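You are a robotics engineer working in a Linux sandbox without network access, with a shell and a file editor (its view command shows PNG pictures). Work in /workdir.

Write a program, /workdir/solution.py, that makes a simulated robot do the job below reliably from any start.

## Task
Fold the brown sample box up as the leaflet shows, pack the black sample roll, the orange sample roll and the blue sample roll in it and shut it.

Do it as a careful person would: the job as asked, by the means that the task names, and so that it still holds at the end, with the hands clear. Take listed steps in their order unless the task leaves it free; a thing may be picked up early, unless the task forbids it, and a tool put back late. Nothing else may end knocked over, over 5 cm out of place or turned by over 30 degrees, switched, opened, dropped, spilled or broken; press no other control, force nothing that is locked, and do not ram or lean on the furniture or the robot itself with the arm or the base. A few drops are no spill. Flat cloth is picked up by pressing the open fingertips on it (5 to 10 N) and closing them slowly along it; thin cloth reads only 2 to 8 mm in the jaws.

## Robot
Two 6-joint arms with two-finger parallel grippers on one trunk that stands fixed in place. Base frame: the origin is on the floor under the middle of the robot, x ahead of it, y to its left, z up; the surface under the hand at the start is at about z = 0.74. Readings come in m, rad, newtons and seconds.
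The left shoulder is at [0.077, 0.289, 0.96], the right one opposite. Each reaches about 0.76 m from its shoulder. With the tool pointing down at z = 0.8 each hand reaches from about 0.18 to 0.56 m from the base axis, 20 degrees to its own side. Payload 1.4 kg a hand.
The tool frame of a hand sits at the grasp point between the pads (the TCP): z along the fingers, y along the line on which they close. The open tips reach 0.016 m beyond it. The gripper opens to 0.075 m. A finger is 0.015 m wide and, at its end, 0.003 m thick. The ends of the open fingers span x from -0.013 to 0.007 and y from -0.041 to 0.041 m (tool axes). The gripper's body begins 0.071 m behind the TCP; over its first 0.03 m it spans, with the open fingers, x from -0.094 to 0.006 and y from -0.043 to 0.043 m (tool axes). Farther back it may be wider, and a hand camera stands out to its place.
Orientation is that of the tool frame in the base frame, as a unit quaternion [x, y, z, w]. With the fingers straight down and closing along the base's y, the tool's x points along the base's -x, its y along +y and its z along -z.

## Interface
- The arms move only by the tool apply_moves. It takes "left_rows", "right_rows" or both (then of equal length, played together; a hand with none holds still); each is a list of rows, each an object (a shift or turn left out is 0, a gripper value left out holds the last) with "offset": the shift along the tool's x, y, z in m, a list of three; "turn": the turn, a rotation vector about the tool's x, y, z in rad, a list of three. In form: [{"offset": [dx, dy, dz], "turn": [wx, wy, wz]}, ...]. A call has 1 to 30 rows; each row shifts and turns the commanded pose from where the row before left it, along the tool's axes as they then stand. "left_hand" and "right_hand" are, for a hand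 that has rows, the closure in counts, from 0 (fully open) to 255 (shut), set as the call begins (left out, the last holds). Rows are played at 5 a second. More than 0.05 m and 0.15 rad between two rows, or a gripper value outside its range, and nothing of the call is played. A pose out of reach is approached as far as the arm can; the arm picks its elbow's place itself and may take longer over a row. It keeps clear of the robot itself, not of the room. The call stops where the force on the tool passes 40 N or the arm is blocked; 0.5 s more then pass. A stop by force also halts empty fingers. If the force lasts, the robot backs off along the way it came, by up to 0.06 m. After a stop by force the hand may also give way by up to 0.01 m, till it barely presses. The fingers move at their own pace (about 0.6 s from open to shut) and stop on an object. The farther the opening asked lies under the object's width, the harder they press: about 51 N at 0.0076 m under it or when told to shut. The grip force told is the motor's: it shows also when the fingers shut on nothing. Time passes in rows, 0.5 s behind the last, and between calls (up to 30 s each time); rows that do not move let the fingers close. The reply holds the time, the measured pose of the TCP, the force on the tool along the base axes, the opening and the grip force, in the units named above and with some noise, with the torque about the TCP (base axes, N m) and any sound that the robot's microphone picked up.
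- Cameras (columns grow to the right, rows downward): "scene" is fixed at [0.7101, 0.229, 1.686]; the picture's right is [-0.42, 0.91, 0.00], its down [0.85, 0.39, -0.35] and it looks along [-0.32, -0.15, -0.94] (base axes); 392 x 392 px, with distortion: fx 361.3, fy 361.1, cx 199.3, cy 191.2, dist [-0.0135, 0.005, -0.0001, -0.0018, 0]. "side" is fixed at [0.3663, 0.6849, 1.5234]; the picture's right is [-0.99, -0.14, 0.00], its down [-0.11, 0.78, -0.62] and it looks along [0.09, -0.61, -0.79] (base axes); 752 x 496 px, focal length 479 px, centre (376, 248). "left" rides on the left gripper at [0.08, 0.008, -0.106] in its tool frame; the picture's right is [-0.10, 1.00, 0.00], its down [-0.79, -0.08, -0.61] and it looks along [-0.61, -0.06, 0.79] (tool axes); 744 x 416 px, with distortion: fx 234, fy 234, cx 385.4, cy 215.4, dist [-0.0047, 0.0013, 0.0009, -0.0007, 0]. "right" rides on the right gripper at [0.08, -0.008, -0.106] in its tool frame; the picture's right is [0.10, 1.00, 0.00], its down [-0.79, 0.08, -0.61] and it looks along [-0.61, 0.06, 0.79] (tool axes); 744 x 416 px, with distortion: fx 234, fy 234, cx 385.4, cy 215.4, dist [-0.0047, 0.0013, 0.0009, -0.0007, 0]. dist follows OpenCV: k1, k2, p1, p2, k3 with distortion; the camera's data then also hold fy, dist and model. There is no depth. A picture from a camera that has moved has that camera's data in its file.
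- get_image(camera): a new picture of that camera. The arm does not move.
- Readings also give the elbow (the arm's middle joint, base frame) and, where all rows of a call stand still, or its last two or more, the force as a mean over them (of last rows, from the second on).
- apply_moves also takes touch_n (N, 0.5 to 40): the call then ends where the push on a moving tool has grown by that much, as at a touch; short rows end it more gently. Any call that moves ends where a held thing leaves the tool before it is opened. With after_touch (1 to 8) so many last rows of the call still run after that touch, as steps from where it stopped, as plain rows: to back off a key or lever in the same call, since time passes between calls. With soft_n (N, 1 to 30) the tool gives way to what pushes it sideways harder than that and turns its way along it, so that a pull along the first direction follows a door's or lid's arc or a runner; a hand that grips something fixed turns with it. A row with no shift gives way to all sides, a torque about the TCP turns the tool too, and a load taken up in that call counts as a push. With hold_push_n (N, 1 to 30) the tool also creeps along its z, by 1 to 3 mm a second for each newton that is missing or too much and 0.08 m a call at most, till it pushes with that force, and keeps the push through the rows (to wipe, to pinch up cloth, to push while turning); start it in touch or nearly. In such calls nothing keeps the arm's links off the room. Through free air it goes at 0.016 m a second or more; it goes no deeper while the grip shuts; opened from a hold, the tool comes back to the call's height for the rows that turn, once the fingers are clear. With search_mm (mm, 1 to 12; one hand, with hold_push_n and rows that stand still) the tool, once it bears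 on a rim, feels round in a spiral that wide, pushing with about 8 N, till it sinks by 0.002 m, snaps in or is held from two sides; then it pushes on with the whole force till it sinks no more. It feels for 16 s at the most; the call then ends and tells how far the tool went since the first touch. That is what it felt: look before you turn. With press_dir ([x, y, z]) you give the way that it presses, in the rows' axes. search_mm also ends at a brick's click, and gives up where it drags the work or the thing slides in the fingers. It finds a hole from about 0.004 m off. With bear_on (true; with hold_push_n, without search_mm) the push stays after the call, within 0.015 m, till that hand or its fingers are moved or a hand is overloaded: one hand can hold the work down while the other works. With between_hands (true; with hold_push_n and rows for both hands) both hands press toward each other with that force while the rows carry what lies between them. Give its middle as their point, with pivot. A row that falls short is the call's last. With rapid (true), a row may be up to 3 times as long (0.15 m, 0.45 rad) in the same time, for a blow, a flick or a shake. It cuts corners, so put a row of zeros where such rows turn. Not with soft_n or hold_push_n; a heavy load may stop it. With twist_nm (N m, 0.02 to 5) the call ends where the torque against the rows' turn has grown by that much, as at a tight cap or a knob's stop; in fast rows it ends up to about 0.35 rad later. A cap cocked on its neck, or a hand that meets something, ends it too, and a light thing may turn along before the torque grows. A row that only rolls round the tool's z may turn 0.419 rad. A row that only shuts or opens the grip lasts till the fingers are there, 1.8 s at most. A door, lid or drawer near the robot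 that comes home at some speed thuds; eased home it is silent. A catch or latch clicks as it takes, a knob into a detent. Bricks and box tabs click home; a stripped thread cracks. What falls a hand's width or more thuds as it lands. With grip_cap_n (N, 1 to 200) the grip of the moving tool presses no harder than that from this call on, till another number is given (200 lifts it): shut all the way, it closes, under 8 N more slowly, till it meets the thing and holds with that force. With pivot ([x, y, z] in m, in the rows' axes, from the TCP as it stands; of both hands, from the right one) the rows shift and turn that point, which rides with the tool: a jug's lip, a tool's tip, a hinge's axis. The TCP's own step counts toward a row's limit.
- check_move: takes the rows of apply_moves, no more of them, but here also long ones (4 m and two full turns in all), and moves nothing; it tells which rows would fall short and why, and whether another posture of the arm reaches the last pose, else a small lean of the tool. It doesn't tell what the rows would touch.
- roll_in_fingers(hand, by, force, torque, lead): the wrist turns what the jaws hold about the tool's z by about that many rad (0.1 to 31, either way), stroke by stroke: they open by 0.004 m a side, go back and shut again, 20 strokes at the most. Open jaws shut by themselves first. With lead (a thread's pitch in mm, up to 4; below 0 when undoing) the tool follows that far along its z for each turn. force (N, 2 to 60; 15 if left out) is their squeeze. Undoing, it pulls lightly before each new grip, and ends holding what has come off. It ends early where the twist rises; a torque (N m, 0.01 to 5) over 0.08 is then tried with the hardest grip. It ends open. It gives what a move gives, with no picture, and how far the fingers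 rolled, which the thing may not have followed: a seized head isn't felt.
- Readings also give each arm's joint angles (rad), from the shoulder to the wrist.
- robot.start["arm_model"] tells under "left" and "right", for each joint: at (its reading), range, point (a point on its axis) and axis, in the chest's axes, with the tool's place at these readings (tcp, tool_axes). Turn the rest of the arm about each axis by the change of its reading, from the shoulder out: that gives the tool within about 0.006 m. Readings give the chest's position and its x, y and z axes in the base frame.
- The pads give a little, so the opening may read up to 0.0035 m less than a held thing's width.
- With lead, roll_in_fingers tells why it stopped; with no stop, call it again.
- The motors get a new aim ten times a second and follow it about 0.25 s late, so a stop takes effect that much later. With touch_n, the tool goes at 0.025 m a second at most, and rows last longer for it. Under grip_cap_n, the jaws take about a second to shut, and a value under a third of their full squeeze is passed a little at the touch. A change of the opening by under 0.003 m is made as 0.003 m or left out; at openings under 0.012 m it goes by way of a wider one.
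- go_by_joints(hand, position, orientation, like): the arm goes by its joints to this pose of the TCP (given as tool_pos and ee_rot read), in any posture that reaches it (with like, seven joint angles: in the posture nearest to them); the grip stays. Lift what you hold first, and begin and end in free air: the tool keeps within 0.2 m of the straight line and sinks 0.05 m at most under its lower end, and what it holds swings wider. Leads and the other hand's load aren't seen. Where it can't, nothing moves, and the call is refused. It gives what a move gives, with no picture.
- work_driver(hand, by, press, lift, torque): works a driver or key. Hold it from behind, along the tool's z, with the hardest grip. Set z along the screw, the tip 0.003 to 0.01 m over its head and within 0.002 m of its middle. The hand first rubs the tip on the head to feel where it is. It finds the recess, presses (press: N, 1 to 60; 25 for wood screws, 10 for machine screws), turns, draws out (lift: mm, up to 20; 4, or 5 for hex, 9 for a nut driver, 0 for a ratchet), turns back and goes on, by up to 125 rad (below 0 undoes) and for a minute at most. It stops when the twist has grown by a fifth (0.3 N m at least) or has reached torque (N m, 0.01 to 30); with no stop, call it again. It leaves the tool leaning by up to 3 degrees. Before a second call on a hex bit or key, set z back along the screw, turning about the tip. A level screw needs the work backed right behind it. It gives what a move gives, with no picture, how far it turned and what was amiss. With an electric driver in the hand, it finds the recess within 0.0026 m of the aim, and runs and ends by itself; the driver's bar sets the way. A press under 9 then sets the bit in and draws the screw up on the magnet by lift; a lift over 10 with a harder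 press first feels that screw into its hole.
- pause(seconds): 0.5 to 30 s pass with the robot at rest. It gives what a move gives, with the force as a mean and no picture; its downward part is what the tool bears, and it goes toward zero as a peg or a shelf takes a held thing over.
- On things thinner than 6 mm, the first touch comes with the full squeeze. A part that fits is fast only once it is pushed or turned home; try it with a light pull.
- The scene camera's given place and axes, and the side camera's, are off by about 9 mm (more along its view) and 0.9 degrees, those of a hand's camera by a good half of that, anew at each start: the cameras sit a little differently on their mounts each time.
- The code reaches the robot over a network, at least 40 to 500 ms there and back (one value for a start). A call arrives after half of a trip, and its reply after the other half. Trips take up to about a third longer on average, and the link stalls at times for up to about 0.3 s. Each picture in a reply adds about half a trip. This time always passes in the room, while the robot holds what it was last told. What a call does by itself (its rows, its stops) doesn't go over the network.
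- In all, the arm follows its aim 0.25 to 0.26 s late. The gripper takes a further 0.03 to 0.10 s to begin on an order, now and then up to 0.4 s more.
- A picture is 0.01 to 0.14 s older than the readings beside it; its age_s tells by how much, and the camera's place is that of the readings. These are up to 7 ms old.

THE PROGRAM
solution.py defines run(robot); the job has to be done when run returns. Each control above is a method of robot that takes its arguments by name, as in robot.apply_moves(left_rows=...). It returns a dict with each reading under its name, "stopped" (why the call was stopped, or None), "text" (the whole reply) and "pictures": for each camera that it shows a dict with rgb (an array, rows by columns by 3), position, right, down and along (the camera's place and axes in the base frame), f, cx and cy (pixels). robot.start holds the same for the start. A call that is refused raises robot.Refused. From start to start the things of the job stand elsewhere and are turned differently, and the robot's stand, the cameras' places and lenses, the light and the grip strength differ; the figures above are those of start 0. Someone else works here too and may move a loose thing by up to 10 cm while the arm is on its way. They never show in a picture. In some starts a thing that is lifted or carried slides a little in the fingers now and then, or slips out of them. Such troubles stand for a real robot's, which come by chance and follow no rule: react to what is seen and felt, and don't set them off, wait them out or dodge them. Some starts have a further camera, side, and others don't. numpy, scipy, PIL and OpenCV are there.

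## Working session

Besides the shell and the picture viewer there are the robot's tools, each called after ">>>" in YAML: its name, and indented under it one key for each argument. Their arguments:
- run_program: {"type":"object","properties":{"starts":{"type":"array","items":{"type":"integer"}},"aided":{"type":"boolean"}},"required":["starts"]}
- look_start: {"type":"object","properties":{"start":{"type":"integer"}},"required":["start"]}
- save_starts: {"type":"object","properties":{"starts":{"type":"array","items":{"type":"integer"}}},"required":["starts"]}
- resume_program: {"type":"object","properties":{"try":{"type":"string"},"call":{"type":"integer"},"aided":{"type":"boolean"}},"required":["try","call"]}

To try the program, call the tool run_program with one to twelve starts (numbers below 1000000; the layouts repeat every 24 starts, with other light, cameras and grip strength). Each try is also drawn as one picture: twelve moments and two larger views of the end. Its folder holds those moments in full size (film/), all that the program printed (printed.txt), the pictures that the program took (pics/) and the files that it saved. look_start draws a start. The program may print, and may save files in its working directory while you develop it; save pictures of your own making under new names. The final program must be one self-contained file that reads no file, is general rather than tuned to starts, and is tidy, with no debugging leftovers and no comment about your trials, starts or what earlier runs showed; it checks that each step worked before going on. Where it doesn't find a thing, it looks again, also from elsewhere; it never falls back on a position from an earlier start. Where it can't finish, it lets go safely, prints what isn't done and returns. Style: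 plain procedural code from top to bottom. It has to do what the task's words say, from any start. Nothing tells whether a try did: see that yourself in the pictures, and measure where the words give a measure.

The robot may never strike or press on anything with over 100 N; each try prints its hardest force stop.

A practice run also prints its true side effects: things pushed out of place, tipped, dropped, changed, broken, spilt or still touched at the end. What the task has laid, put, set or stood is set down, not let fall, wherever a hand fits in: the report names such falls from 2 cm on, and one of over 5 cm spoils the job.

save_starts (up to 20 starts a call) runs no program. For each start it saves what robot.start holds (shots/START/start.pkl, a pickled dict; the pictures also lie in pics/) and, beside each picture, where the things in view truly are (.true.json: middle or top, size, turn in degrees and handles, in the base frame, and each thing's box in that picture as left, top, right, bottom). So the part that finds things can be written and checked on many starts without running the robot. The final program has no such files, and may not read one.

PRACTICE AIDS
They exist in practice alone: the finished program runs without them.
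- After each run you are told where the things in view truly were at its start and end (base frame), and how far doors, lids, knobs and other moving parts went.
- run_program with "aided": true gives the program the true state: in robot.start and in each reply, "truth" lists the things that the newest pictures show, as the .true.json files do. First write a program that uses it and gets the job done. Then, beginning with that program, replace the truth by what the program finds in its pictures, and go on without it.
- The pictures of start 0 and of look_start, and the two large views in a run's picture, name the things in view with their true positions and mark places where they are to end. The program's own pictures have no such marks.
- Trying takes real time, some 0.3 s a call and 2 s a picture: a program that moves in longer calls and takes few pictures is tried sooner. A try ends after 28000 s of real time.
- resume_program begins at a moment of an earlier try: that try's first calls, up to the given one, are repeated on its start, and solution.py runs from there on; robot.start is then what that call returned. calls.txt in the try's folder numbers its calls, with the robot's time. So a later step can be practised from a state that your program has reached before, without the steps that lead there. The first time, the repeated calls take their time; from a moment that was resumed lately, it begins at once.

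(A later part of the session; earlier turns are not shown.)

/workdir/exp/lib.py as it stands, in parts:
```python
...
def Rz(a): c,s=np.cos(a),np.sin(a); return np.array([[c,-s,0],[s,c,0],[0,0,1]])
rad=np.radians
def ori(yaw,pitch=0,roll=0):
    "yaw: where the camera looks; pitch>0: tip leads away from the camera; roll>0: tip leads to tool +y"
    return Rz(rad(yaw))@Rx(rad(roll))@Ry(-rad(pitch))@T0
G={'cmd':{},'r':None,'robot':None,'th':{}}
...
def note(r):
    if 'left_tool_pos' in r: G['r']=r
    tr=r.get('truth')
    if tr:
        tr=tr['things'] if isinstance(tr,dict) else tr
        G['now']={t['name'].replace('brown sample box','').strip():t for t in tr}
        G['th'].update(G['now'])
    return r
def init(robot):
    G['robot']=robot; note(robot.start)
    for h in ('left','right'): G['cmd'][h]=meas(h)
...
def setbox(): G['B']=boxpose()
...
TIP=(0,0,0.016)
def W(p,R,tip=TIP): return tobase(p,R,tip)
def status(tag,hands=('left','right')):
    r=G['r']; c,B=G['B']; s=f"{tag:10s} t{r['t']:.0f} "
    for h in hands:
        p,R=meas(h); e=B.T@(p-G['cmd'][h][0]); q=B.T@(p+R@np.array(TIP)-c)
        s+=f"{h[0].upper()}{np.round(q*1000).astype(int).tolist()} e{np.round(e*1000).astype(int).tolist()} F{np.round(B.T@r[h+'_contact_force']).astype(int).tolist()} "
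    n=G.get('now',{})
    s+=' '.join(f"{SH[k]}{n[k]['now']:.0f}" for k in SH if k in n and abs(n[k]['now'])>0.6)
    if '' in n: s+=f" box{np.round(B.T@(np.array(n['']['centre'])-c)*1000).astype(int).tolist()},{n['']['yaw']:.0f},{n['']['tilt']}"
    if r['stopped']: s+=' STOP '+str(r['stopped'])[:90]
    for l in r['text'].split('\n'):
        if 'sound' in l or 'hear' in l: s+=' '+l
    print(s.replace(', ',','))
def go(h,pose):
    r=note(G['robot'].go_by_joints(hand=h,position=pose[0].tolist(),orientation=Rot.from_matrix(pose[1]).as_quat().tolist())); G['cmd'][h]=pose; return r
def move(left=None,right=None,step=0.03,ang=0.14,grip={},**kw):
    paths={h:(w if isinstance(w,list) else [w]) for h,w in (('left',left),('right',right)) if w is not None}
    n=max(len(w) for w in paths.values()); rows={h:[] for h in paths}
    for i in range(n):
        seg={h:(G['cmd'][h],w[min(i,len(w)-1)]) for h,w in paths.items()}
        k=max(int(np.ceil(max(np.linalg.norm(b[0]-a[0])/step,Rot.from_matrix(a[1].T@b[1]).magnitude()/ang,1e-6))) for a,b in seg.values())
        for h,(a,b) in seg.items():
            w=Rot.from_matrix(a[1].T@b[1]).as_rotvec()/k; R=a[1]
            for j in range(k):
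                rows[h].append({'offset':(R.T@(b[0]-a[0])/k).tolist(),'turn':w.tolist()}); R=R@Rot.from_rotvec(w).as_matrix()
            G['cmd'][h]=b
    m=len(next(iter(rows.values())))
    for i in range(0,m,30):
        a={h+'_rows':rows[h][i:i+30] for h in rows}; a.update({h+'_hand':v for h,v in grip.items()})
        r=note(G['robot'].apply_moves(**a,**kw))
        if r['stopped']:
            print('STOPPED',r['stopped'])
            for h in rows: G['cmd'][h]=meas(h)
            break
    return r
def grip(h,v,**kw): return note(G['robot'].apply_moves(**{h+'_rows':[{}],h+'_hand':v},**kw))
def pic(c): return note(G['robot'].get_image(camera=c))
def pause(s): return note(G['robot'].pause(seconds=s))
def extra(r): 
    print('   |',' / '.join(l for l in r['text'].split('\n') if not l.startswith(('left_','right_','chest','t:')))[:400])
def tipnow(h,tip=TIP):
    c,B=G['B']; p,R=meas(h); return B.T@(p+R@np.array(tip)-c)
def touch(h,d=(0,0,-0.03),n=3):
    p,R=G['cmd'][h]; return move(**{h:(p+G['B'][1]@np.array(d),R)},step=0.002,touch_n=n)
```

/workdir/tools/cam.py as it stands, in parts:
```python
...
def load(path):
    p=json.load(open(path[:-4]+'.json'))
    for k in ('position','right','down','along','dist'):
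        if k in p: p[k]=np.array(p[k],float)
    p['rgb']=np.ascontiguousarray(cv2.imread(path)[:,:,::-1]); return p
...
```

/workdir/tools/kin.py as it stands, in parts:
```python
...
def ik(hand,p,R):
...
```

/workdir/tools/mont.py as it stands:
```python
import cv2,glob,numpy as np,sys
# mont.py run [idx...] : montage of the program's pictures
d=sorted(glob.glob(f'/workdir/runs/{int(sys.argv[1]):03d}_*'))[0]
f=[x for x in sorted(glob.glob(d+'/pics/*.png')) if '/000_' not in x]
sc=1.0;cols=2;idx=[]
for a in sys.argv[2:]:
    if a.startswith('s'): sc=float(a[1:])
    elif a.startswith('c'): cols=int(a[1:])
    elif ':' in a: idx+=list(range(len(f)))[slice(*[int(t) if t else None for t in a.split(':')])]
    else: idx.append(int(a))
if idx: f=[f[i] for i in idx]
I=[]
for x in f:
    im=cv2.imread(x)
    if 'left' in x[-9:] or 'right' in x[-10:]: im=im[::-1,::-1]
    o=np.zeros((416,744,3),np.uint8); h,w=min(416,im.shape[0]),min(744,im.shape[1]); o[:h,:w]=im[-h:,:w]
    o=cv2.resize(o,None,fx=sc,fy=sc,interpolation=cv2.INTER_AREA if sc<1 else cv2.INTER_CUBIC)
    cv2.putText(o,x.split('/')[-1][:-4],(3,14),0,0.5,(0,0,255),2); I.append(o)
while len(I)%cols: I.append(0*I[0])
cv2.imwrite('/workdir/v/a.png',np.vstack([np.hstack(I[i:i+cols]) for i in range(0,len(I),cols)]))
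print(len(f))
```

```bash
cd /workdir; cat > exp/e1.py <<'E'
def run(robot):
    init(robot); setbox()
    Rr=ori(90,10)
    go('left',W((-0.135,0.15,0.12),ori(-60,20,0)))
    go('right',W((0.03,-0.03,0.06),Rr))
    move(right=W((0.03,-0.03,0.02),Rr))
    move(right=W((0.03,-0.03,-0.022),Rr),step=0.01); status('hold',['right'])
    v=-0.01
    for g,roll,tip in ((255,5,TIP),(255,25,TIP),(128,25,(0,-0.019,0.016)),(128,40,(0,-0.019,0.016))):
        setbox(); print('----',g,roll)
        Rl=ori(-90,5,roll)
        grip('left',g)
        r=move(left=[W((-0.127,v,0.06),Rl,tip),W((-0.127,v,0.022),Rl,tip)])
        r=touch('left',n=7); z0=tipnow('left',tip)[2]; print(z0)
        for u,z in ((-0.12,0),(-0.113,0),(-0.108,0),(-0.107,0.005),(-0.105,0.01),(-0.10,0.018)):
            move(left=W((u,v,z0+z),Rl,tip),step=0.005); status(f'u{u}',['left'])
        a=G['now']['left side']['now']
        if a>10: break
    pic('left')
    if a>10:
      for u in (-0.095,-0.082,-0.075,-0.068,-0.06):
        r=move(left=W((u,v,z0+0.018),Rl,tip),step=0.01); status(f'u{u}',['left'])
        move(left=W((-0.115,v,z0+0.018),Rl,tip),step=0.01); status('back',[])
      pause(10); status('wait',[])
E
cat exp/lib.py exp/e1.py > solution.py; sed -i "s/print('STOPPED',r\['stopped'\])/print('STOPPED',r['stopped'][:75])/" exp/lib.py solution.py
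```

```text
(no output)
```

>>> run_program:
  starts: [16]
  aided: true

```text
start 16: the program crashed; ended at 2 s after 2 calls; force stops 0; side effects: none; picture: runs/012_start16/film.png
truly, at the start (base frame, m): brown sample box middle [0.401, 0.112, 0.741], turned 2.0 degrees; black sample roll middle [0.259, -0.205, 0.752], turned -180.0 degrees; brown sample box inside top [0.401, 0.114, 0.743], turned 2.0 degrees; orange sample roll middle [0.545, -0.114, 0.752], turned 149.0 degrees; blue sample roll middle [0.496, -0.197, 0.752], turned -14.0 degrees; brown sample box left side middle [0.301, 0.109, 0.741], turned to 0.0 degrees (shut 90.0, open 0.0); brown sample box left front ear middle [0.305, 0.003, 0.741], turned to 0.0 degrees (shut 90.0, open 0.0); brown sample box left back ear middle [0.298, 0.214, 0.741], turned to 0.0 degrees (shut 90.0, open 0.0); brown sample box front wall middle [0.405, 0.007, 0.741], turned to -0.0 degrees (shut 90.0, open 0.0); brown sample box inner wall middle [0.406, -0.038, 0.741], turned to 0.0 degrees (shut 90.0, open 0.0); brown sample box wall top middle [0.406, -0.016, 0.741], turned to 0.0 degrees (shut 90.0, open 0.0); brown sample box back wall middle [0.398, 0.218, 0.741], turned to -0.0 degrees (shut 90.0, open 0.0); brown sample box right side middle [0.502, 0.116, 0.741], turned to 0.0 degrees (shut 90.0, open 0.0); brown sample box right front ear middle [0.505, 0.009, 0.741], turned to 0.0 degrees (shut 90.0, open 0.0); brown sample box left lid wing middle [0.303, 0.318, 0.741], turned to 0.0 degrees (shut 90.0, open 0.0); brown sample box right back ear middle [0.498, 0.221, 0.741], turned to 0.0 degrees (shut 90.0, open 0.0)
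truly, at the end (base frame, m): brown sample box middle [0.401, 0.112, 0.741], turned 2.0 degrees; black sample roll middle [0.259, -0.205, 0.752], turned -180.0 degrees; brown sample box inside top [0.401, 0.114, 0.743], turned 2.0 degrees; orange sample roll middle [0.545, -0.114, 0.752], turned 149.0 degrees; blue sample roll middle [0.496, -0.197, 0.752], turned -14.0 degrees; brown sample box left back ear middle [0.298, 0.214, 0.741], turned to 0.0 degrees (shut 90.0, open 0.0); brown sample box left lid wing middle [0.303, 0.318, 0.741], turned to 0.0 degrees (shut 90.0, open 0.0); brown sample box lid middle [0.395, 0.319, 0.741], turned to 0.0 degrees (shut 90.0, open 0.0); brown sample box back wall middle [0.398, 0.218, 0.741], turned to -0.0 degrees (shut 90.0, open 0.0); brown sample box left side middle [0.301, 0.109, 0.741], turned to 0.0 degrees (shut 90.0, open 0.0); brown sample box lid flap middle [0.392, 0.415, 0.741], turned to 0.0 degrees (shut 90.0, open 0.0); brown sample box right lid wing middle [0.486, 0.324, 0.741], turned to 0.0 degrees (shut 90.0, open 0.0); brown sample box right back ear middle [0.498, 0.221, 0.741], turned to 0.0 degrees (shut 90.0, open 0.0); brown sample box inner wall middle [0.406, -0.038, 0.741], turned to 0.0 degrees (shut 90.0, open 0.0); brown sample box left front ear middle [0.305, 0.003, 0.741], turned to 0.0 degrees (shut 90.0, open 0.0); brown sample box wall top middle [0.406, -0.016, 0.741], turned to 0.0 degrees (shut 90.0, open 0.0)
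truly, parts that move: brown sample box left side turns from 90 (shut) to 0 (open) degrees: 0 at the start, 0 to 0 on the way, 0 at the end; brown sample box left front ear turns from 90 (shut) to 0 (open) degrees: 0 at the start, 0 to 0 on the way, 0 at the end; brown sample box left back ear turns from 90 (shut) to 0 (open) degrees: 0 at the start, 0 to 0 on the way, 0 at the end; brown sample box front wall turns from 90 (shut) to 0 (open) degrees: -0 at the start, -0 to -0 on the way, -0 at the end; brown sample box inner wall turns from 90 (shut) to 0 (open) degrees: 0 at the start, 0 to 0 on the way, 0 at the end; brown sample box wall top turns from 90 (shut) to 0 (open) degrees: 0 at the start, 0 to 0 on the way, 0 at the end; brown sample box back wall turns from 90 (shut) to 0 (open) degrees: -0 at the start, -0 to -0 on the way, -0 at the end; brown sample box right side turns from 90 (shut) to 0 (open) degrees: 0 at the start, 0 to 0 on the way, 0 at the end
Traceback (most recent call last):
  File "solution.py", line 82, in run
    go('right',W((0.03,-0.03,0.06),Rr))
    ~~^^^^^^^^^^^^^^^^^^^^^^^^^^^^^^^^^
  File "solution.py", line 48, in go
    r=note(G['robot'].go_by_joints(hand=h,position=pose[0].tolist(),orientation=Rot.from_matrix(pose[1]).as_quat().tolist())); G['cmd'][h]=pose; return r
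           ~~~~~~~~~~~~~~~~~~~~~~~^^^^^^^^^^^^^^^^^^^^^^^^^^^^^^^^^^^^^^^^^^^^^^^^^^^^^^^^^^^^^^^^^^^^^^^^^^^^^^^^^^^^^^^^^^
Refused: it found no way there; nothing moved
```

```bash
cd /workdir; cat > tools/dry.py <<'E'
"dry run of solution.py against a kinematic mock: reports poses near/out of reach"
import sys,pickle,json,glob,runpy,numpy as np,io,contextlib,traceback
sys.path.insert(0,'/workdir/tools')
from kin import ik
from scipy.spatial.transform import Rotation as Rot
class Refused(Exception): pass
class Mock:
    Refused=Refused
    def __init__(s,n):
        s.start=pickle.load(open(f'/workdir/shots/{n}/start.pkl','rb')); th={}
        for f in glob.glob(f'/workdir/shots/{n}/pics/*.true.json'):
            for t in json.load(open(f))['things']: th[t['name']]=t
        s.start['truth']=list(th.values())
        s.p={h:(np.array(s.start[h+'_tool_pos']),Rot.from_quat(s.start[h+'_ee_rot']).as_matrix()) for h in('left','right')}; s.n=0; s.seen=set()
    def rep(s):
        r=dict(s.start); s.n+=1
        for h,(p,R) in s.p.items(): r[h+'_tool_pos']=p.tolist(); r[h+'_ee_rot']=Rot.from_matrix(R).as_quat().tolist()
        return r
    def chk(s,h):
        q,m,d=ik(h,*s.p[h])
        if m<0.05 or d<0.008:
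            ln=[f.lineno for f in traceback.extract_stack() if f.filename.endswith('solution.py')][0]
            if (ln,h) not in s.seen: s.seen.add((ln,h)); print('line',ln,h,s.p[h][0].round(3),q.round(2),'margin',round(m,2),'reach',round(d,3),file=sys.stderr)
    def go_by_joints(s,hand,position,orientation,**k):
        s.p[hand]=(np.array(position),Rot.from_quat(orientation).as_matrix()); s.chk(hand); return s.rep()
    def apply_moves(s,**k):
        for h in s.p:
            for row in k.get(h+'_rows',[]):
                p,R=s.p[h]; s.p[h]=(p+R@np.array(row.get('offset',[0,0,0])),R@Rot.from_rotvec(row.get('turn',[0,0,0])).as_matrix()); s.chk(h)
        return s.rep()
    def get_image(s,**k): return s.rep()
    def pause(s,**k): return s.rep()
m=Mock(int(sys.argv[1]))
with contextlib.redirect_stdout(io.StringIO()): runpy.run_path('/workdir/solution.py')['run'](m)
print('dry ok',m.n,'calls')
E
python3 tools/dry.py 16
sed -i "s/Rr=ori(90,10)/Rr=ori(60,25)/" exp/e1.py; cat exp/lib.py exp/e1.py > solution.py; python3 tools/dry.py 16
```

```text
dry ok 41 calls
dry ok 41 callsline 82 right [0.432 0.08  0.816] [ 0.82  1.38  0.    0.24  1.4   1.45 -0.78] margin 0.14 reach -0.007
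line 83 right [0.432 0.08  0.796] [ 0.82  1.41  0.    0.24  1.36  1.45 -0.78] margin 0.17 reach -0.003
line 84 right [0.432 0.08  0.767] [ 0.82  1.42  0.    0.33  1.26  1.45 -0.78] margin 0.28 reach 0.001
```

>>> run_program:
  starts: [16]
  aided: true

```text
start 16: the program ran to its end; ended at 67 s after 41 calls; force stops 0; side effects: sample box is still touched; picture: runs/013_start16/film.png
truly, at the start (base frame, m): brown sample box middle [0.401, 0.112, 0.741], turned 2.0 degrees; black sample roll middle [0.259, -0.205, 0.752], turned -180.0 degrees; brown sample box inside top [0.401, 0.114, 0.743], turned 2.0 degrees; orange sample roll middle [0.545, -0.114, 0.752], turned 149.0 degrees; blue sample roll middle [0.496, -0.197, 0.752], turned -14.0 degrees; brown sample box left side middle [0.301, 0.109, 0.741], turned to 0.0 degrees (shut 90.0, open 0.0); brown sample box left front ear middle [0.305, 0.003, 0.741], turned to 0.0 degrees (shut 90.0, open 0.0); brown sample box left back ear middle [0.298, 0.214, 0.741], turned to 0.0 degrees (shut 90.0, open 0.0); brown sample box front wall middle [0.405, 0.007, 0.741], turned to -0.0 degrees (shut 90.0, open 0.0); brown sample box inner wall middle [0.406, -0.038, 0.741], turned to 0.0 degrees (shut 90.0, open 0.0); brown sample box wall top middle [0.406, -0.016, 0.741], turned to 0.0 degrees (shut 90.0, open 0.0); brown sample box back wall middle [0.398, 0.218, 0.741], turned to -0.0 degrees (shut 90.0, open 0.0); brown sample box right side middle [0.502, 0.116, 0.741], turned to 0.0 degrees (shut 90.0, open 0.0); brown sample box right front ear middle [0.505, 0.009, 0.741], turned to 0.0 degrees (shut 90.0, open 0.0); brown sample box left lid wing middle [0.303, 0.318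, 0.741], turned to 0.0 degrees (shut 90.0, open 0.0); brown sample box right back ear middle [0.498, 0.221, 0.741], turned to 0.0 degrees (shut 90.0, open 0.0)
truly, at the end (base frame, m): brown sample box middle [0.409, 0.118, 0.741], turned 3.0 degrees; black sample roll middle [0.259, -0.205, 0.752], turned -180.0 degrees; brown sample box inside top [0.409, 0.119, 0.743], turned 3.0 degrees; orange sample roll middle [0.545, -0.114, 0.752], turned 149.0 degrees; blue sample roll middle [0.496, -0.197, 0.752], turned -14.0 degrees; brown sample box front wall middle [0.414, 0.012, 0.742], turned to 0.0 degrees (shut 90.0, open 0.0); brown sample box right side middle [0.509, 0.123, 0.742], turned to 0.0 degrees (shut 90.0, open 0.0); brown sample box wall top middle [0.415, -0.01, 0.742], turned to -0.0 degrees (shut 90.0, open 0.0); brown sample box right front ear middle [0.515, 0.016, 0.742], turned to 0.0 degrees (shut 90.0, open 0.0); brown sample box inner wall middle [0.417, -0.032, 0.742], turned to -0.0 degrees (shut 90.0, open 0.0); brown sample box left side middle [0.308, 0.112, 0.742], turned to 0.0 degrees (shut 90.0, open 0.0); brown sample box left front ear middle [0.314, 0.006, 0.742], turned to 0.0 degrees (shut 90.0, open 0.0); brown sample box back wall middle [0.403, 0.223, 0.741], turned to 0.0 degrees (shut 90.0, open 0.0); brown sample box right back ear middle [0.503, 0.228, 0.742], turned to 0.0 degrees (shut 90.0, open 0.0); brown sample box left back ear middle [0.303, 0.217, 0.742], turned to 0.0 degrees (shut 90.0, open 0.0); brown sample box left lid wing middle [0.306, 0.321, 0.742], turned to 0.0 degrees (shut 90.0, open 0.0)
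truly, parts that move: brown sample box left side turns from 90 (shut) to 0 (open) degrees: 0 at the start, 0 to 0 on the way, 0 at the end; brown sample box left front ear turns from 90 (shut) to 0 (open) degrees: 0 at the start, 0 to 0 on the way, 0 at the end; brown sample box left back ear turns from 90 (shut) to 0 (open) degrees: 0 at the start, 0 to 0 on the way, 0 at the end; brown sample box front wall turns from 90 (shut) to 0 (open) degrees: -0 at the start, -0 to -0 on the way, 0 at the end; brown sample box inner wall turns from 90 (shut) to 0 (open) degrees: 0 at the start, 0 to 0 on the way, -0 at the end; brown sample box wall top turns from 90 (shut) to 0 (open) degrees: 0 at the start, 0 to 0 on the way, -0 at the end; brown sample box back wall turns from 90 (shut) to 0 (open) degrees: -0 at the start, -0 to -0 on the way, 0 at the end; brown sample box right side turns from 90 (shut) to 0 (open) degrees: 0 at the start, 0 to 0 on the way, 0 at the end
hold       t6 R[38,-21,13] e[8,9,34] F[-2,-1,9]  box[6,5,1],3,0
---- 255 5
0.061885305340841135
u-0.12     t16 L[-124,15,128] e[-4,25,66] F[0,0,-2]  box[1,0,1],3,0
u-0.113    t17 L[-115,15,130] e[-2,26,68] F[-2,2,0]  box[1,0,1],3,0
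u-0.108    t18 L[-111,16,129] e[-3,27,67] F[-2,0,0]  box[1,0,1],3,0
u-0.107    t19 L[-110,16,134] e[-4,27,67] F[-1,0,-1]  box[1,0,1],3,0
u-0.105    t20 L[-109,16,138] e[-4,26,66] F[-1,-1,0]  box[1,0,1],3,0
u-0.1      t21 L[-103,18,146] e[-4,29,66] F[-1,0,-1]  box[1,0,1],3,0
---- 255 25
0.06198561718219042
u-0.12     t31 L[-123,15,128] e[-3,25,66] F[-1,1,-1]  box[0,0,1],3,0
u-0.113    t32 L[-115,16,131] e[-3,26,69] F[0,-1,1]  box[0,0,1],3,0
u-0.108    t33 L[-111,17,130] e[-3,27,68] F[-2,1,0]  box[0,0,1],3,0
u-0.107    t34 L[-111,15,134] e[-4,25,67] F[-1,1,-3]  box[0,0,1],3,0
u-0.105    t36 L[-109,16,139] e[-4,26,67] F[-1,-1,-2]  box[0,0,1],3,0
u-0.1      t37 L[-103,16,147] e[-3,26,67] F[0,-1,0]  box[0,0,1],3,0
---- 128 25
0.062256453453855665
u-0.12     t46 L[-104,14,136] e[-2,24,66] F[0,0,-1]  box[0,0,1],3,0
u-0.113    t47 L[-98,15,139] e[-3,25,68] F[-1,1,0]  box[0,0,1],3,0
u-0.108    t48 L[-93,15,140] e[-2,25,69] F[-2,2,0]  box[0,0,1],3,0
u-0.107    t49 L[-92,16,142] e[-2,26,66] F[-1,1,-1]  box[0,0,1],3,0
u-0.105    t50 L[-89,17,145] e[-2,27,65] F[-1,0,-1]  box[0,0,1],3,0
u-0.1      t51 L[-85,17,152] e[-3,27,64] F[0,0,0]  box[0,0,1],3,0
---- 128 40
0.06197569114395207
u-0.12     t61 L[-108,14,140] e[-3,24,66] F[1,-1,-2]  box[1,1,1],3,0
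u-0.113    t62 L[-103,15,143] e[-4,25,69] F[0,0,-1]  box[1,1,1],3,0
u-0.108    t63 L[-98,16,144] e[-4,26,69] F[-2,1,0]  box[1,1,1],3,0
u-0.107    t64 L[-97,15,146] e[-4,25,67] F[1,1,-1]  box[1,1,1],3,0
u-0.105    t65 L[-93,15,152] e[-3,25,68] F[-2,2,-1]  box[1,1,1],3,0
u-0.1      t66 L[-89,15,160] e[-4,25,67] F[0,1,-2]  box[1,1,1],3,0
```

```bash
cd /workdir; ls runs/013_start16/film; python3 -c "
import cv2,glob
f=sorted(glob.glob('runs/013_start16/film/*'))
im=cv2.imread(f[2]);print(im.shape, cv2.imread('runs/013_start16/film.png').shape);cv2.imwrite('v/a.png',im)"
```

```text
00_0s.png
01_5s.png
02_13s.png
03_18s.png
04_24s.png
05_31s.png
06_43s.png
07_48s.png
08_54s.png
09_61s.png
10_66s.png
11_67s.png
(400, 640, 3) (1000, 1280, 3)
```

View /workdir/v/a.png

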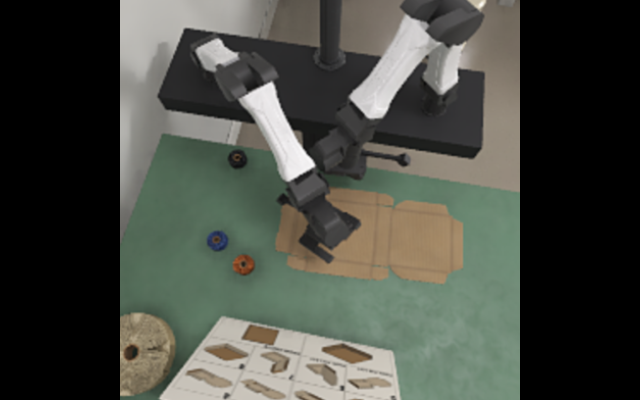

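```bash
cd /workdir
python3 - <<'E'
s=open('/workdir/exp/lib.py').read()
s=s.replace("        if r['stopped']:\n            print('STOPPED'","        ex=[l for l in r['text'].split('\\n') if not l.startswith(('left_','right_','chest','t:','stopped')) and 'allow a turn' not in l]\n        if ex: print('   |',' / '.join(ex)[:300])\n        if r['stopped']:\n            print('STOPPED'")
open('/workdir/exp/lib.py','w').write(s)
s=open('/workdir/exp/e1.py').read()
a=s.index("    Rr=");b=s.index("    for g,roll")
s=s[:a]+"""    Rr=ori(75,30)
    go('left',W((-0.135,0.15,0.12),ori(-60,20,0)))
    go('right',W((0.0,-0.03,0.06),Rr))
    move(right=W((0.0,-0.03,0.01),Rr))
    r=note(robot.apply_moves(right_rows=[{}]*12,hold_push_n=14,bear_on=True,press_dir=(G['cmd']['right'][1].T@[0,0,-1]).tolist())); status('hold',['right']); extra(r)
    v=0.04
"""+s[b:]
s=s.replace("ori(-90,5,roll)","ori(-90,20,roll)").replace("status(f'u{u}',['left'])\n        a=","z in (0,0.01) and status(f'u{u}',['left'])\n        a=").replace("(-0.108,0),(-0.107,0.005),(-0.105,0.01),(-0.10,0.018)","(-0.106,0),(-0.104,0.005),(-0.102,0.01),(-0.10,0.018)")
open('/workdir/exp/e1.py','w').write(s)
E
cat exp/lib.py exp/e1.py > solution.py; python3 tools/dry.py 16
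```

```text
dry ok 41 calls
```

>>> run_program:
  starts: [16]
  aided: true

```text
start 16: the program ran to its end; ended at 54 s after 41 calls; force stops 1, the hardest at 40 N; side effects: none; picture: runs/014_start16/film.png
truly, at the start (base frame, m): brown sample box middle [0.401, 0.112, 0.741], turned 2.0 degrees; black sample roll middle [0.259, -0.205, 0.752], turned -180.0 degrees; brown sample box inside top [0.401, 0.114, 0.743], turned 2.0 degrees; orange sample roll middle [0.545, -0.114, 0.752], turned 149.0 degrees; blue sample roll middle [0.496, -0.197, 0.752], turned -14.0 degrees; brown sample box left side middle [0.301, 0.109, 0.741], turned to 0.0 degrees (shut 90.0, open 0.0); brown sample box left front ear middle [0.305, 0.003, 0.741], turned to 0.0 degrees (shut 90.0, open 0.0); brown sample box left back ear middle [0.298, 0.214, 0.741], turned to 0.0 degrees (shut 90.0, open 0.0); brown sample box front wall middle [0.405, 0.007, 0.741], turned to -0.0 degrees (shut 90.0, open 0.0); brown sample box inner wall middle [0.406, -0.038, 0.741], turned to 0.0 degrees (shut 90.0, open 0.0); brown sample box wall top middle [0.406, -0.016, 0.741], turned to 0.0 degrees (shut 90.0, open 0.0); brown sample box back wall middle [0.398, 0.218, 0.741], turned to -0.0 degrees (shut 90.0, open 0.0); brown sample box right side middle [0.502, 0.116, 0.741], turned to 0.0 degrees (shut 90.0, open 0.0); brown sample box right front ear middle [0.505, 0.009, 0.741], turned to 0.0 degrees (shut 90.0, open 0.0); brown sample box left lid wing middle [0.303, 0.318, 0.741], turned to 0.0 degrees (shut 90.0, open 0.0); brown sample box right back ear middle [0.498, 0.221, 0.741], turned to 0.0 degrees (shut 90.0, open 0.0)
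truly, at the end (base frame, m): brown sample box middle [0.443, 0.134, 0.742], turned 1.0 degrees; black sample roll middle [0.259, -0.205, 0.752], turned -180.0 degrees; brown sample box inside top [0.443, 0.135, 0.743], turned 1.0 degrees; orange sample roll middle [0.545, -0.114, 0.752], turned 149.0 degrees; blue sample roll middle [0.496, -0.197, 0.752], turned -14.0 degrees; brown sample box front wall middle [0.446, 0.028, 0.742], turned to -0.0 degrees (shut 90.0, open 0.0); brown sample box left back ear middle [0.341, 0.236, 0.742], turned to 0.3 degrees (shut 90.0, open 0.0); brown sample box left side middle [0.343, 0.131, 0.742], turned to -0.0 degrees (shut 90.0, open 0.0); brown sample box wall top middle [0.447, 0.006, 0.742], turned to 0.0 degrees (shut 90.0, open 0.0); brown sample box left front ear middle [0.346, 0.025, 0.742], turned to 0.3 degrees (shut 90.0, open 0.0); brown sample box inner wall middle [0.447, -0.016, 0.742], turned to 0.0 degrees (shut 90.0, open 0.0); brown sample box right side middle [0.544, 0.136, 0.742], turned to 0.0 degrees (shut 90.0, open 0.0); brown sample box back wall middle [0.441, 0.24, 0.742], turned to -0.0 degrees (shut 90.0, open 0.0); brown sample box right front ear middle [0.546, 0.03, 0.742], turned to 0.0 degrees (shut 90.0, open 0.0); brown sample box left lid wing middle [0.347, 0.34, 0.742], turned to 0.0 degrees (shut 90.0, open 0.0); brown sample box right back ear middle [0.541, 0.241, 0.742], turned to 0.0 degrees (shut 90.0, open 0.0)
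truly, parts that move: brown sample box left side turns from 90 (shut) to 0 (open) degrees: 0 at the start, -0.1 to 0.6 on the way, -0 at the end; brown sample box left front ear turns from 90 (shut) to 0 (open) degrees: 0 at the start, 0 to 0.3 on the way, 0.3 at the end; brown sample box left back ear turns from 90 (shut) to 0 (open) degrees: 0 at the start, 0 to 0.3 on the way, 0.3 at the end; brown sample box front wall turns from 90 (shut) to 0 (open) degrees: -0 at the start, -0 to -0 on the way, -0 at the end; brown sample box inner wall turns from 90 (shut) to 0 (open) degrees: 0 at the start, 0 to 0 on the way, 0 at the end; brown sample box wall top turns from 90 (shut) to 0 (open) degrees: 0 at the start, 0 to 0 on the way, 0 at the end; brown sample box back wall turns from 90 (shut) to 0 (open) degrees: -0 at the start, -0 to -0 on the way, -0 at the end; brown sample box right side turns from 90 (shut) to 0 (open) degrees: 0 at the start, 0 to 0 on the way, 0 at the end
hold       t7 R[14,-16,13] e[14,13,3] F[-3,-3,11]  box[11,11,1],3,0
   | right joints allow a turn about the tool's z of: [2.618, -1.571]
---- 255 5
STOPPED stopped in row 11 (left hand): the force on the tool changed by as much as 
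0.0058363707985819024
u-0.12     t14 L[-121,41,6] e[-1,1,0] F[1,-2,-1]  box[3,4,1],3,0
u-0.113    t15 L[-120,42,6] e[-7,2,0] F[-4,1,1]  box[4,4,1],3,0
u-0.106    t16 L[-118,43,5] e[-12,3,-1] F[-3,1,2]  box[5,5,1],3,0
u-0.102    t18 L[-109,40,13] e[-6,0,-3] F[1,0,-1]  box[7,7,1],3,0
---- 255 25
STOPPED stopped in row 9 (left hand): the force on the tool changed by as much as w
0.010180469608339515
u-0.12     t25 L[-125,41,9] e[-5,1,-1] F[-6,0,8]  box[0,0,1],3,0
u-0.113    t26 L[-124,42,9] e[-11,2,-1] F[-9,1,13]  box[0,0,1],3,0
u-0.106    t27 L[-120,43,9] e[-14,3,-1] F[-12,2,19]  box[3,1,1],3,0
u-0.102    t29 L[-112,42,14] e[-10,2,-6] F[0,0,-1]  box[4,1,1],3,0
---- 128 25
STOPPED stopped in row 10 (left hand): the force on the tool changed by as much as 
0.008617425499379383
u-0.12     t36 L[-107,40,17] e[-4,0,0] F[-2,1,0]  box[0,0,1],3,0
u-0.113    t38 L[-106,41,16] e[-9,1,-1] F[-6,0,8]  box[0,0,1],3,0
u-0.106    t39 L[-105,42,15] e[-15,2,-1] F[-5,1,8]  box[0,0,1],3,0
u-0.102    t41 L[-102,45,16] e[-17,5,-10] F[-4,1,-2]  box[1,1,1],3,0
---- 128 40
STOPPED stopped in row 9 (left hand): the force on the tool changed by as much as w
0.009809806221198314
u-0.12     t48 L[-113,43,21] e[-7,3,-1] F[-12,2,12]  box[0,0,1],2,0
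   | stops so far: 1, the hardest at 40 N
STOPPED stopped in row 2 (left hand): the force on the tool passed its limit at 40 
u-0.113    t49 L[-110,42,22] e[0,0,0] F[0,-2,1]  box[3,1,2],1,0 STOP stopped in row 2 (left hand): the force on the tool passed its limit at 40 N (the readings
   | stops so far: 1, the hardest at 40 N
u-0.106    t50 L[-91,40,24] e[1,0,2] F[0,1,2]  box[19,1,2],1,0
   | stops so far: 1, the hardest at 40 N
   | stops so far: 1, the hardest at 40 N
u-0.102    t52 L[-90,43,29] e[-3,3,-2] F[0,0,-2]  box[19,1,2],1,0
   | stops so far: 1, the hardest at 40 N
```

```bash
cd /workdir
sed -i "s/and 'allow a turn' not in l\]/and 'allow a turn' not in l and 'stops so far' not in l]/; s/            print('STOPPED',r\['stopped'\]\[:75\])/            if 'as much as' not in r['stopped']: print('STOPPED',r['stopped'][:75])/" exp/lib.py
cat > exp/e2.py <<'E'
def run(robot):
    init(robot); setbox()
    Rr=ori(60,35)
    go('left',W((-0.2,0.15,0.12),ori(-60,10,0)))
    go('right',W((0.02,-0.03,0.06),Rr))
    move(right=W((0.02,-0.03,-0.005),Rr))
    a=W((0.02,-0.03,-0.005),Rr)
    move(right=(a[0]+[-0.065,0,0],Rz(rad(-6))@a[1]),step=0.01); status('drag',['right'])
    p,R=G['cmd']['right']; move(right=(p-[0,0,0.015],R))
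    setbox(); v=0.04
    Rl=ori(-90,10,40); grip('left',255)
    move(left=[W((-0.135,v,0.05),Rl),W((-0.135,v,-0.004),Rl),W((-0.105,v,-0.004),Rl)],step=0.02); status('under',['left']); pic('left')
    for u,z in ((-0.105,0.005),(-0.105,0.01),(-0.105,0.016),(-0.10,0.022)):
        move(left=W((u,v,z),Rl),step=0.005); status(f'u{u}',['left'])
    Rl=ori(-90,20,10)
    for u in (-0.095,-0.088,-0.08,-0.072,-0.064,-0.056):
        r=move(left=W((u,v,0.028),Rl),step=0.01); status(f'u{u}',['left'])
        if G['now']['left side']['now']>50: move(left=W((-0.12,v,0.02),Rl),step=0.01); status('back',[])
    pause(10); status('wait',[]); pic('left')
E
cat exp/lib.py exp/e2.py > solution.py; python3 tools/dry.py 14
```

```text
dry ok 20 calls
```

>>> run_program:
  starts: [14]
  aided: true

```text
start 14: the program ran to its end; ended at 36 s after 20 calls; force stops 0; side effects: sample box is still touched; picture: runs/015_start14/film.png
truly, at the start (base frame, m): brown sample box middle [0.496, 0.073, 0.741], turned 6.0 degrees; black sample roll middle [0.59, -0.169, 0.752], turned 157.0 degrees; brown sample box inside top [0.496, 0.075, 0.743], turned 6.0 degrees; orange sample roll middle [0.405, -0.171, 0.752], turned -105.0 degrees; blue sample roll middle [0.697, -0.119, 0.752], turned -163.0 degrees; brown sample box left back ear middle [0.385, 0.167, 0.741], turned to 0.0 degrees (shut 90.0, open 0.0); brown sample box left side middle [0.396, 0.063, 0.741], turned to 0.0 degrees (shut 90.0, open 0.0); brown sample box left front ear middle [0.406, -0.043, 0.741], turned to 0.0 degrees (shut 90.0, open 0.0); brown sample box left lid wing middle [0.384, 0.272, 0.741], turned to 0.0 degrees (shut 90.0, open 0.0); brown sample box inner wall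 middle [0.511, -0.077, 0.741], turned to 0.0 degrees (shut 90.0, open 0.0); brown sample box wall top middle [0.508, -0.055, 0.741], turned to 0.0 degrees (shut 90.0, open 0.0); brown sample box back wall middle [0.485, 0.178, 0.741], turned to -0.0 degrees (shut 90.0, open 0.0); brown sample box front wall middle [0.506, -0.032, 0.741], turned to -0.0 degrees (shut 90.0, open 0.0); brown sample box lid middle [0.475, 0.278, 0.741], turned to 0.0 degrees (shut 90.0, open 0.0); brown sample box lid flap middle [0.466, 0.374, 0.741], turned to 0.0 degrees (shut 90.0, open 0.0); brown sample box right back ear middle [0.585, 0.187, 0.741], turned to 0.0 degrees (shut 90.0, open 0.0)
truly, at the end (base frame, m): brown sample box middle [0.475, 0.08, 0.741], turned -1.0 degrees; black sample roll middle [0.59, -0.169, 0.752], turned 157.0 degrees; brown sample box inside top [0.475, 0.082, 0.743], turned -1.0 degrees; orange sample roll middle [0.405, -0.171, 0.752], turned -105.0 degrees; blue sample roll middle [0.697, -0.119, 0.752], turned -163.0 degrees; brown sample box left side middle [0.374, 0.083, 0.742], turned to 1.4 degrees (shut 90.0, open 0.0); brown sample box left back ear middle [0.377, 0.188, 0.742], turned to 0.0 degrees (shut 90.0, open 0.0); brown sample box front wall middle [0.472, -0.025, 0.742], turned to 0.0 degrees (shut 90.0, open 0.0); brown sample box wall top middle [0.472, -0.048, 0.742], turned to -0.0 degrees (shut 90.0, open 0.0); brown sample box back wall middle [0.477, 0.186, 0.741], turned to 0.0 degrees (shut 90.0, open 0.0); brown sample box right side middle [0.575, 0.078, 0.742], turned to 0.2 degrees (shut 90.0, open 0.0); brown sample box inner wall middle [0.471, -0.07, 0.742], turned to -0.0 degrees (shut 90.0, open 0.0);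 brown sample box left front ear middle [0.372, -0.024, 0.742], turned to 0.0 degrees (shut 90.0, open 0.0); brown sample box right front ear middle [0.572, -0.029, 0.742], turned to 0.0 degrees (shut 90.0, open 0.0); brown sample box left lid wing middle [0.389, 0.292, 0.742], turned to 0.0 degrees (shut 90.0, open 0.0); brown sample box right back ear middle [0.578, 0.183, 0.742], turned to 0.0 degrees (shut 90.0, open 0.0)
truly, parts that move: brown sample box left back ear turns from 90 (shut) to 0 (open) degrees: 0 at the start, 0 to 0 on the way, 0 at the end; brown sample box left side turns from 90 (shut) to 0 (open) degrees: 0 at the start, 0 to 5.1 on the way, 1.4 at the end; brown sample box left front ear turns from 90 (shut) to 0 (open) degrees: 0 at the start, 0 to 0 on the way, 0 at the end; brown sample box left lid wing turns from 90 (shut) to 0 (open) degrees: 0 at the start, 0 to 0 on the way, 0 at the end; brown sample box inner wall turns from 90 (shut) to 0 (open) degrees: 0 at the start, 0 to 0 on the way, -0 at the end; brown sample box wall top turns from 90 (shut) to 0 (open) degrees: 0 at the start, 0 to 0 on the way, -0 at the end; brown sample box back wall turns from 90 (shut) to 0 (open) degrees: -0 at the start, -0.1 to -0 on the way, 0 at the end; brown sample box front wall turns from 90 (shut) to 0 (open) degrees: -0 at the start, -0 to -0 on the way, 0 at the end
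drag       t6 R[-26,-17,10] e[17,6,15] F[4,0,2]  box[-29,9,1],2,0
under      t12 L[-112,46,-8] e[-7,5,-3] F[-4,1,2]  box[4,0,1],0,0
u-0.105    t14 L[-113,46,-3] e[-8,6,-7] F[-1,0,-3] LS3 box[4,0,1],0,0
u-0.105    t15 L[-114,47,0] e[-8,6,-9] F[-1,1,-3] LS4 box[5,0,2],0,0
u-0.105    t16 L[-114,48,4] e[-9,8,-11] F[0,0,-3] LS4 box[5,0,2],-1,0
u-0.1      t18 L[-113,49,8] e[-12,9,-14] F[-2,0,-3] LS5 box[6,1,2],-1,0
u-0.095    t19 L[-95,40,29] e[0,0,1] F[-2,1,0] LS1 box[8,0,1],-1,0
u-0.088    t20 L[-88,40,28] e[0,0,0] F[-3,2,0] LS1 box[8,0,1],-1,0
u-0.08     t21 L[-80,40,29] e[0,0,1] F[-2,0,0] LS1 box[8,0,1],-1,0
u-0.072    t22 L[-72,40,28] e[0,0,0] F[-1,0,0] LS1 box[8,0,1],-1,0
u-0.064    t23 L[-63,40,29] e[1,0,1] F[1,0,0] LS1 box[8,0,1],-1,0
u-0.056    t24 L[-64,41,28] e[-8,1,0] F[-6,3,1] LS1 box[8,0,1],-1,0
wait       t35 LS1 box[8,0,1],-1,0
```

```bash
cd /workdir; python3 tools/mont.py 15
```

```text
2
```

View /workdir/v/a.png

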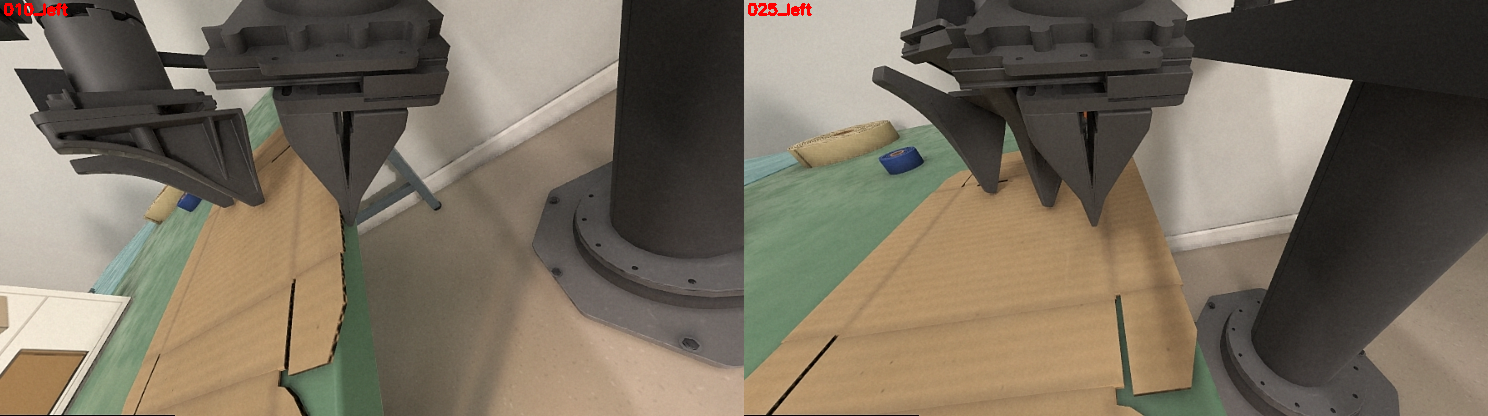

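```bash
cd /workdir; cat > exp/e2.py <<'E'
def run(robot):
    init(robot); setbox()
    Rr=ori(60,30)
    go('left',W((-0.2,0.18,0.12),ori(-60,10,0)))
    go('right',W((0.02,-0.03,0.06),Rr))
    move(right=W((0.02,-0.03,-0.018),Rr))
    for k in range(5):
        c=np.array(G['th']['']['centre']); d=0.440-c[0]
        if abs(d)<0.003: break
        p,R=G['cmd']['right']; move(right=(p+[np.clip(d,-0.03,0.03),0,0],R),step=0.01); status('drag',['right'])
    setbox(); v=0.045
    Rl=ori(-90,15,35); grip('left',255)
    move(left=[W((-0.14,v,0.05),Rl),W((-0.14,v,-0.006),Rl),W((-0.10,v,-0.006),Rl)],step=0.02); status('under',['left']); pic('left')
    for u,z in ((-0.10,0.005),(-0.10,0.012),(-0.10,0.018),(-0.097,0.024),(-0.09,0.028)):
        move(left=W((u,v,z),Rl),step=0.005); status(f'u{u}',['left'])
    pic('left')
    Rl=ori(-90,25,10)
    for u in (-0.088,-0.08,-0.072,-0.064,-0.056):
        r=move(left=W((u,v,0.028),Rl),step=0.01); status(f'u{u}',['left'])
        if G['now']['left side']['now']>50: move(left=W((-0.12,v,0.015),Rl),step=0.01); status('back',[])
    pause(10); status('wait',[]); pic('left')
E
cat exp/lib.py exp/e2.py > solution.py; python3 tools/dry.py 14
```

```text
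dry ok 24 calls
```

>>> run_program:
  starts: [14]
  aided: true

```text
start 14: the program ran to its end; ended at 39 s after 23 calls; force stops 0; side effects: sample box is still touched; picture: runs/016_start14/film.png
truly, at the start (base frame, m): brown sample box middle [0.496, 0.073, 0.741], turned 6.0 degrees; black sample roll middle [0.59, -0.169, 0.752], turned 157.0 degrees; brown sample box inside top [0.496, 0.075, 0.743], turned 6.0 degrees; orange sample roll middle [0.405, -0.171, 0.752], turned -105.0 degrees; blue sample roll middle [0.697, -0.119, 0.752], turned -163.0 degrees; brown sample box left back ear middle [0.385, 0.167, 0.741], turned to 0.0 degrees (shut 90.0, open 0.0); brown sample box left side middle [0.396, 0.063, 0.741], turned to 0.0 degrees (shut 90.0, open 0.0); brown sample box left front ear middle [0.406, -0.043, 0.741], turned to 0.0 degrees (shut 90.0, open 0.0); brown sample box left lid wing middle [0.384, 0.272, 0.741], turned to 0.0 degrees (shut 90.0, open 0.0); brown sample box inner wall middle [0.511, -0.077, 0.741], turned to 0.0 degrees (shut 90.0, open 0.0); brown sample box wall top middle [0.508, -0.055, 0.741], turned to 0.0 degrees (shut 90.0, open 0.0); brown sample box back wall middle [0.485, 0.178, 0.741], turned to -0.0 degrees (shut 90.0, open 0.0); brown sample box front wall middle [0.506, -0.032, 0.741], turned to -0.0 degrees (shut 90.0, open 0.0); brown sample box lid middle [0.475, 0.278, 0.741], turned to 0.0 degrees (shut 90.0, open 0.0); brown sample box lid flap middle [0.466, 0.374, 0.741], turned to 0.0 degrees (shut 90.0, open 0.0); brown sample box right back ear middle [0.585, 0.187, 0.741], turned to 0.0 degrees (shut 90.0, open 0.0)
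truly, at the end (base frame, m): brown sample box middle [0.447, 0.084, 0.741], turned -4.0 degrees; black sample roll middle [0.59, -0.169, 0.752], turned 157.0 degrees; brown sample box inside top [0.447, 0.086, 0.743], turned -4.0 degrees; orange sample roll middle [0.405, -0.171, 0.752], turned -105.0 degrees; blue sample roll middle [0.697, -0.119, 0.752], turned -163.0 degrees; brown sample box left back ear middle [0.355, 0.196, 0.742], turned to 0.0 degrees (shut 90.0, open 0.0); brown sample box left side middle [0.346, 0.092, 0.742], turned to 1.3 degrees (shut 90.0, open 0.0); brown sample box front wall middle [0.439, -0.022, 0.742], turned to 0.3 degrees (shut 90.0, open 0.0); brown sample box back wall middle [0.455, 0.189, 0.741], turned to 0.0 degrees (shut 90.0, open 0.0); brown sample box wall top middle [0.437, -0.044, 0.742], turned to -0.0 degrees (shut 90.0, open 0.0); brown sample box right side middle [0.547, 0.076, 0.742], turned to 0.0 degrees (shut 90.0, open 0.0); brown sample box inner wall middle [0.435, -0.066, 0.742], turned to -0.0 degrees (shut 90.0, open 0.0); brown sample box right front ear middle [0.539, -0.03, 0.742], turned to 0.3 degrees (shut 90.0, open 0.0); brown sample box left front ear middle [0.339, -0.015, 0.742], turned to 0.0 degrees (shut 90.0, open 0.0); brown sample box left lid wing middle [0.372, 0.299, 0.742], turned to 0.0 degrees (shut 90.0, open 0.0); brown sample box right back ear middle [0.555, 0.181, 0.742], turned to 0.0 degrees (shut 90.0, open 0.0)
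truly, parts that move: brown sample box left back ear turns from 90 (shut) to 0 (open) degrees: 0 at the start, 0 to 0 on the way, 0 at the end; brown sample box left side turns from 90 (shut) to 0 (open) degrees: 0 at the start, -2 to 6.9 on the way, 1.3 at the end; brown sample box left front ear turns from 90 (shut) to 0 (open) degrees: 0 at the start, 0 to 0 on the way, 0 at the end; brown sample box left lid wing turns from 90 (shut) to 0 (open) degrees: 0 at the start, 0 to 0 on the way, 0 at the end; brown sample box inner wall turns from 90 (shut) to 0 (open) degrees: 0 at the start, 0 to 0 on the way, -0 at the end; brown sample box wall top turns from 90 (shut) to 0 (open) degrees: 0 at the start, 0 to 0 on the way, -0 at the end; brown sample box back wall turns from 90 (shut) to 0 (open) degrees: -0 at the start, -0.5 to -0 on the way, 0 at the end; brown sample box front wall turns from 90 (shut) to 0 (open) degrees: -0 at the start, -0 to 0.3 on the way, 0.3 at the end
drag       t6 R[20,-21,11] e[29,6,28] F[5,1,5]  box[-2,7,1],5,0
drag       t8 R[-8,-13,11] e[30,10,28] F[7,2,2]  box[-25,14,1],3,0
drag       t9 R[-38,-8,10] e[30,11,27] F[3,0,3]  box[-48,17,1],0,0
drag       t10 R[-42,-7,10] e[32,12,27] F[4,0,2]  box[-52,18,1],0,0
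under      t15 L[-112,52,-12] e[-11,7,-5] F[-4,2,0] LS-2 box[3,-1,2],-2,0
u-0.1      t17 L[-112,53,-6] e[-11,7,-10] F[-1,-2,-5] LS4 box[3,-1,2],-3,0
u-0.1      t18 L[-113,53,-1] e[-12,8,-12] F[-1,0,-4] LS6 box[3,-1,2],-3,0
u-0.1      t19 L[-114,54,5] e[-13,9,-13] F[0,0,-5] LS6 box[3,-1,2],-3,0
u-0.097    t20 L[-114,55,7] e[-16,9,-16] F[-3,1,-6] LS6 box[3,-1,2],-3,0
u-0.09     t22 L[-113,56,9] e[-21,11,-18] F[-2,1,-5] LS7 box[4,0,2],-4,0
u-0.088    t24 L[-89,44,28] e[-1,-1,0] F[-2,-1,0] LS1 box[5,-1,1],-4,0
u-0.08     t24 L[-80,45,29] e[0,0,1] F[-4,3,1] LS1 box[5,-1,1],-4,0
u-0.072    t26 L[-71,45,28] e[1,-1,0] F[-1,0,1] LS1 box[5,-1,1],-4,0
u-0.064    t26 L[-64,45,29] e[0,0,1] F[-3,1,1] LS1 box[5,-1,1],-4,0
u-0.056    t28 L[-57,45,29] e[-1,0,1] F[-3,1,1] LS1 box[5,-1,1],-4,0
wait       t38 LS1 box[5,-1,1],-4,0
```

```bash
cd /workdir; python3 tools/mont.py 16 0 1
```

```text
2
```

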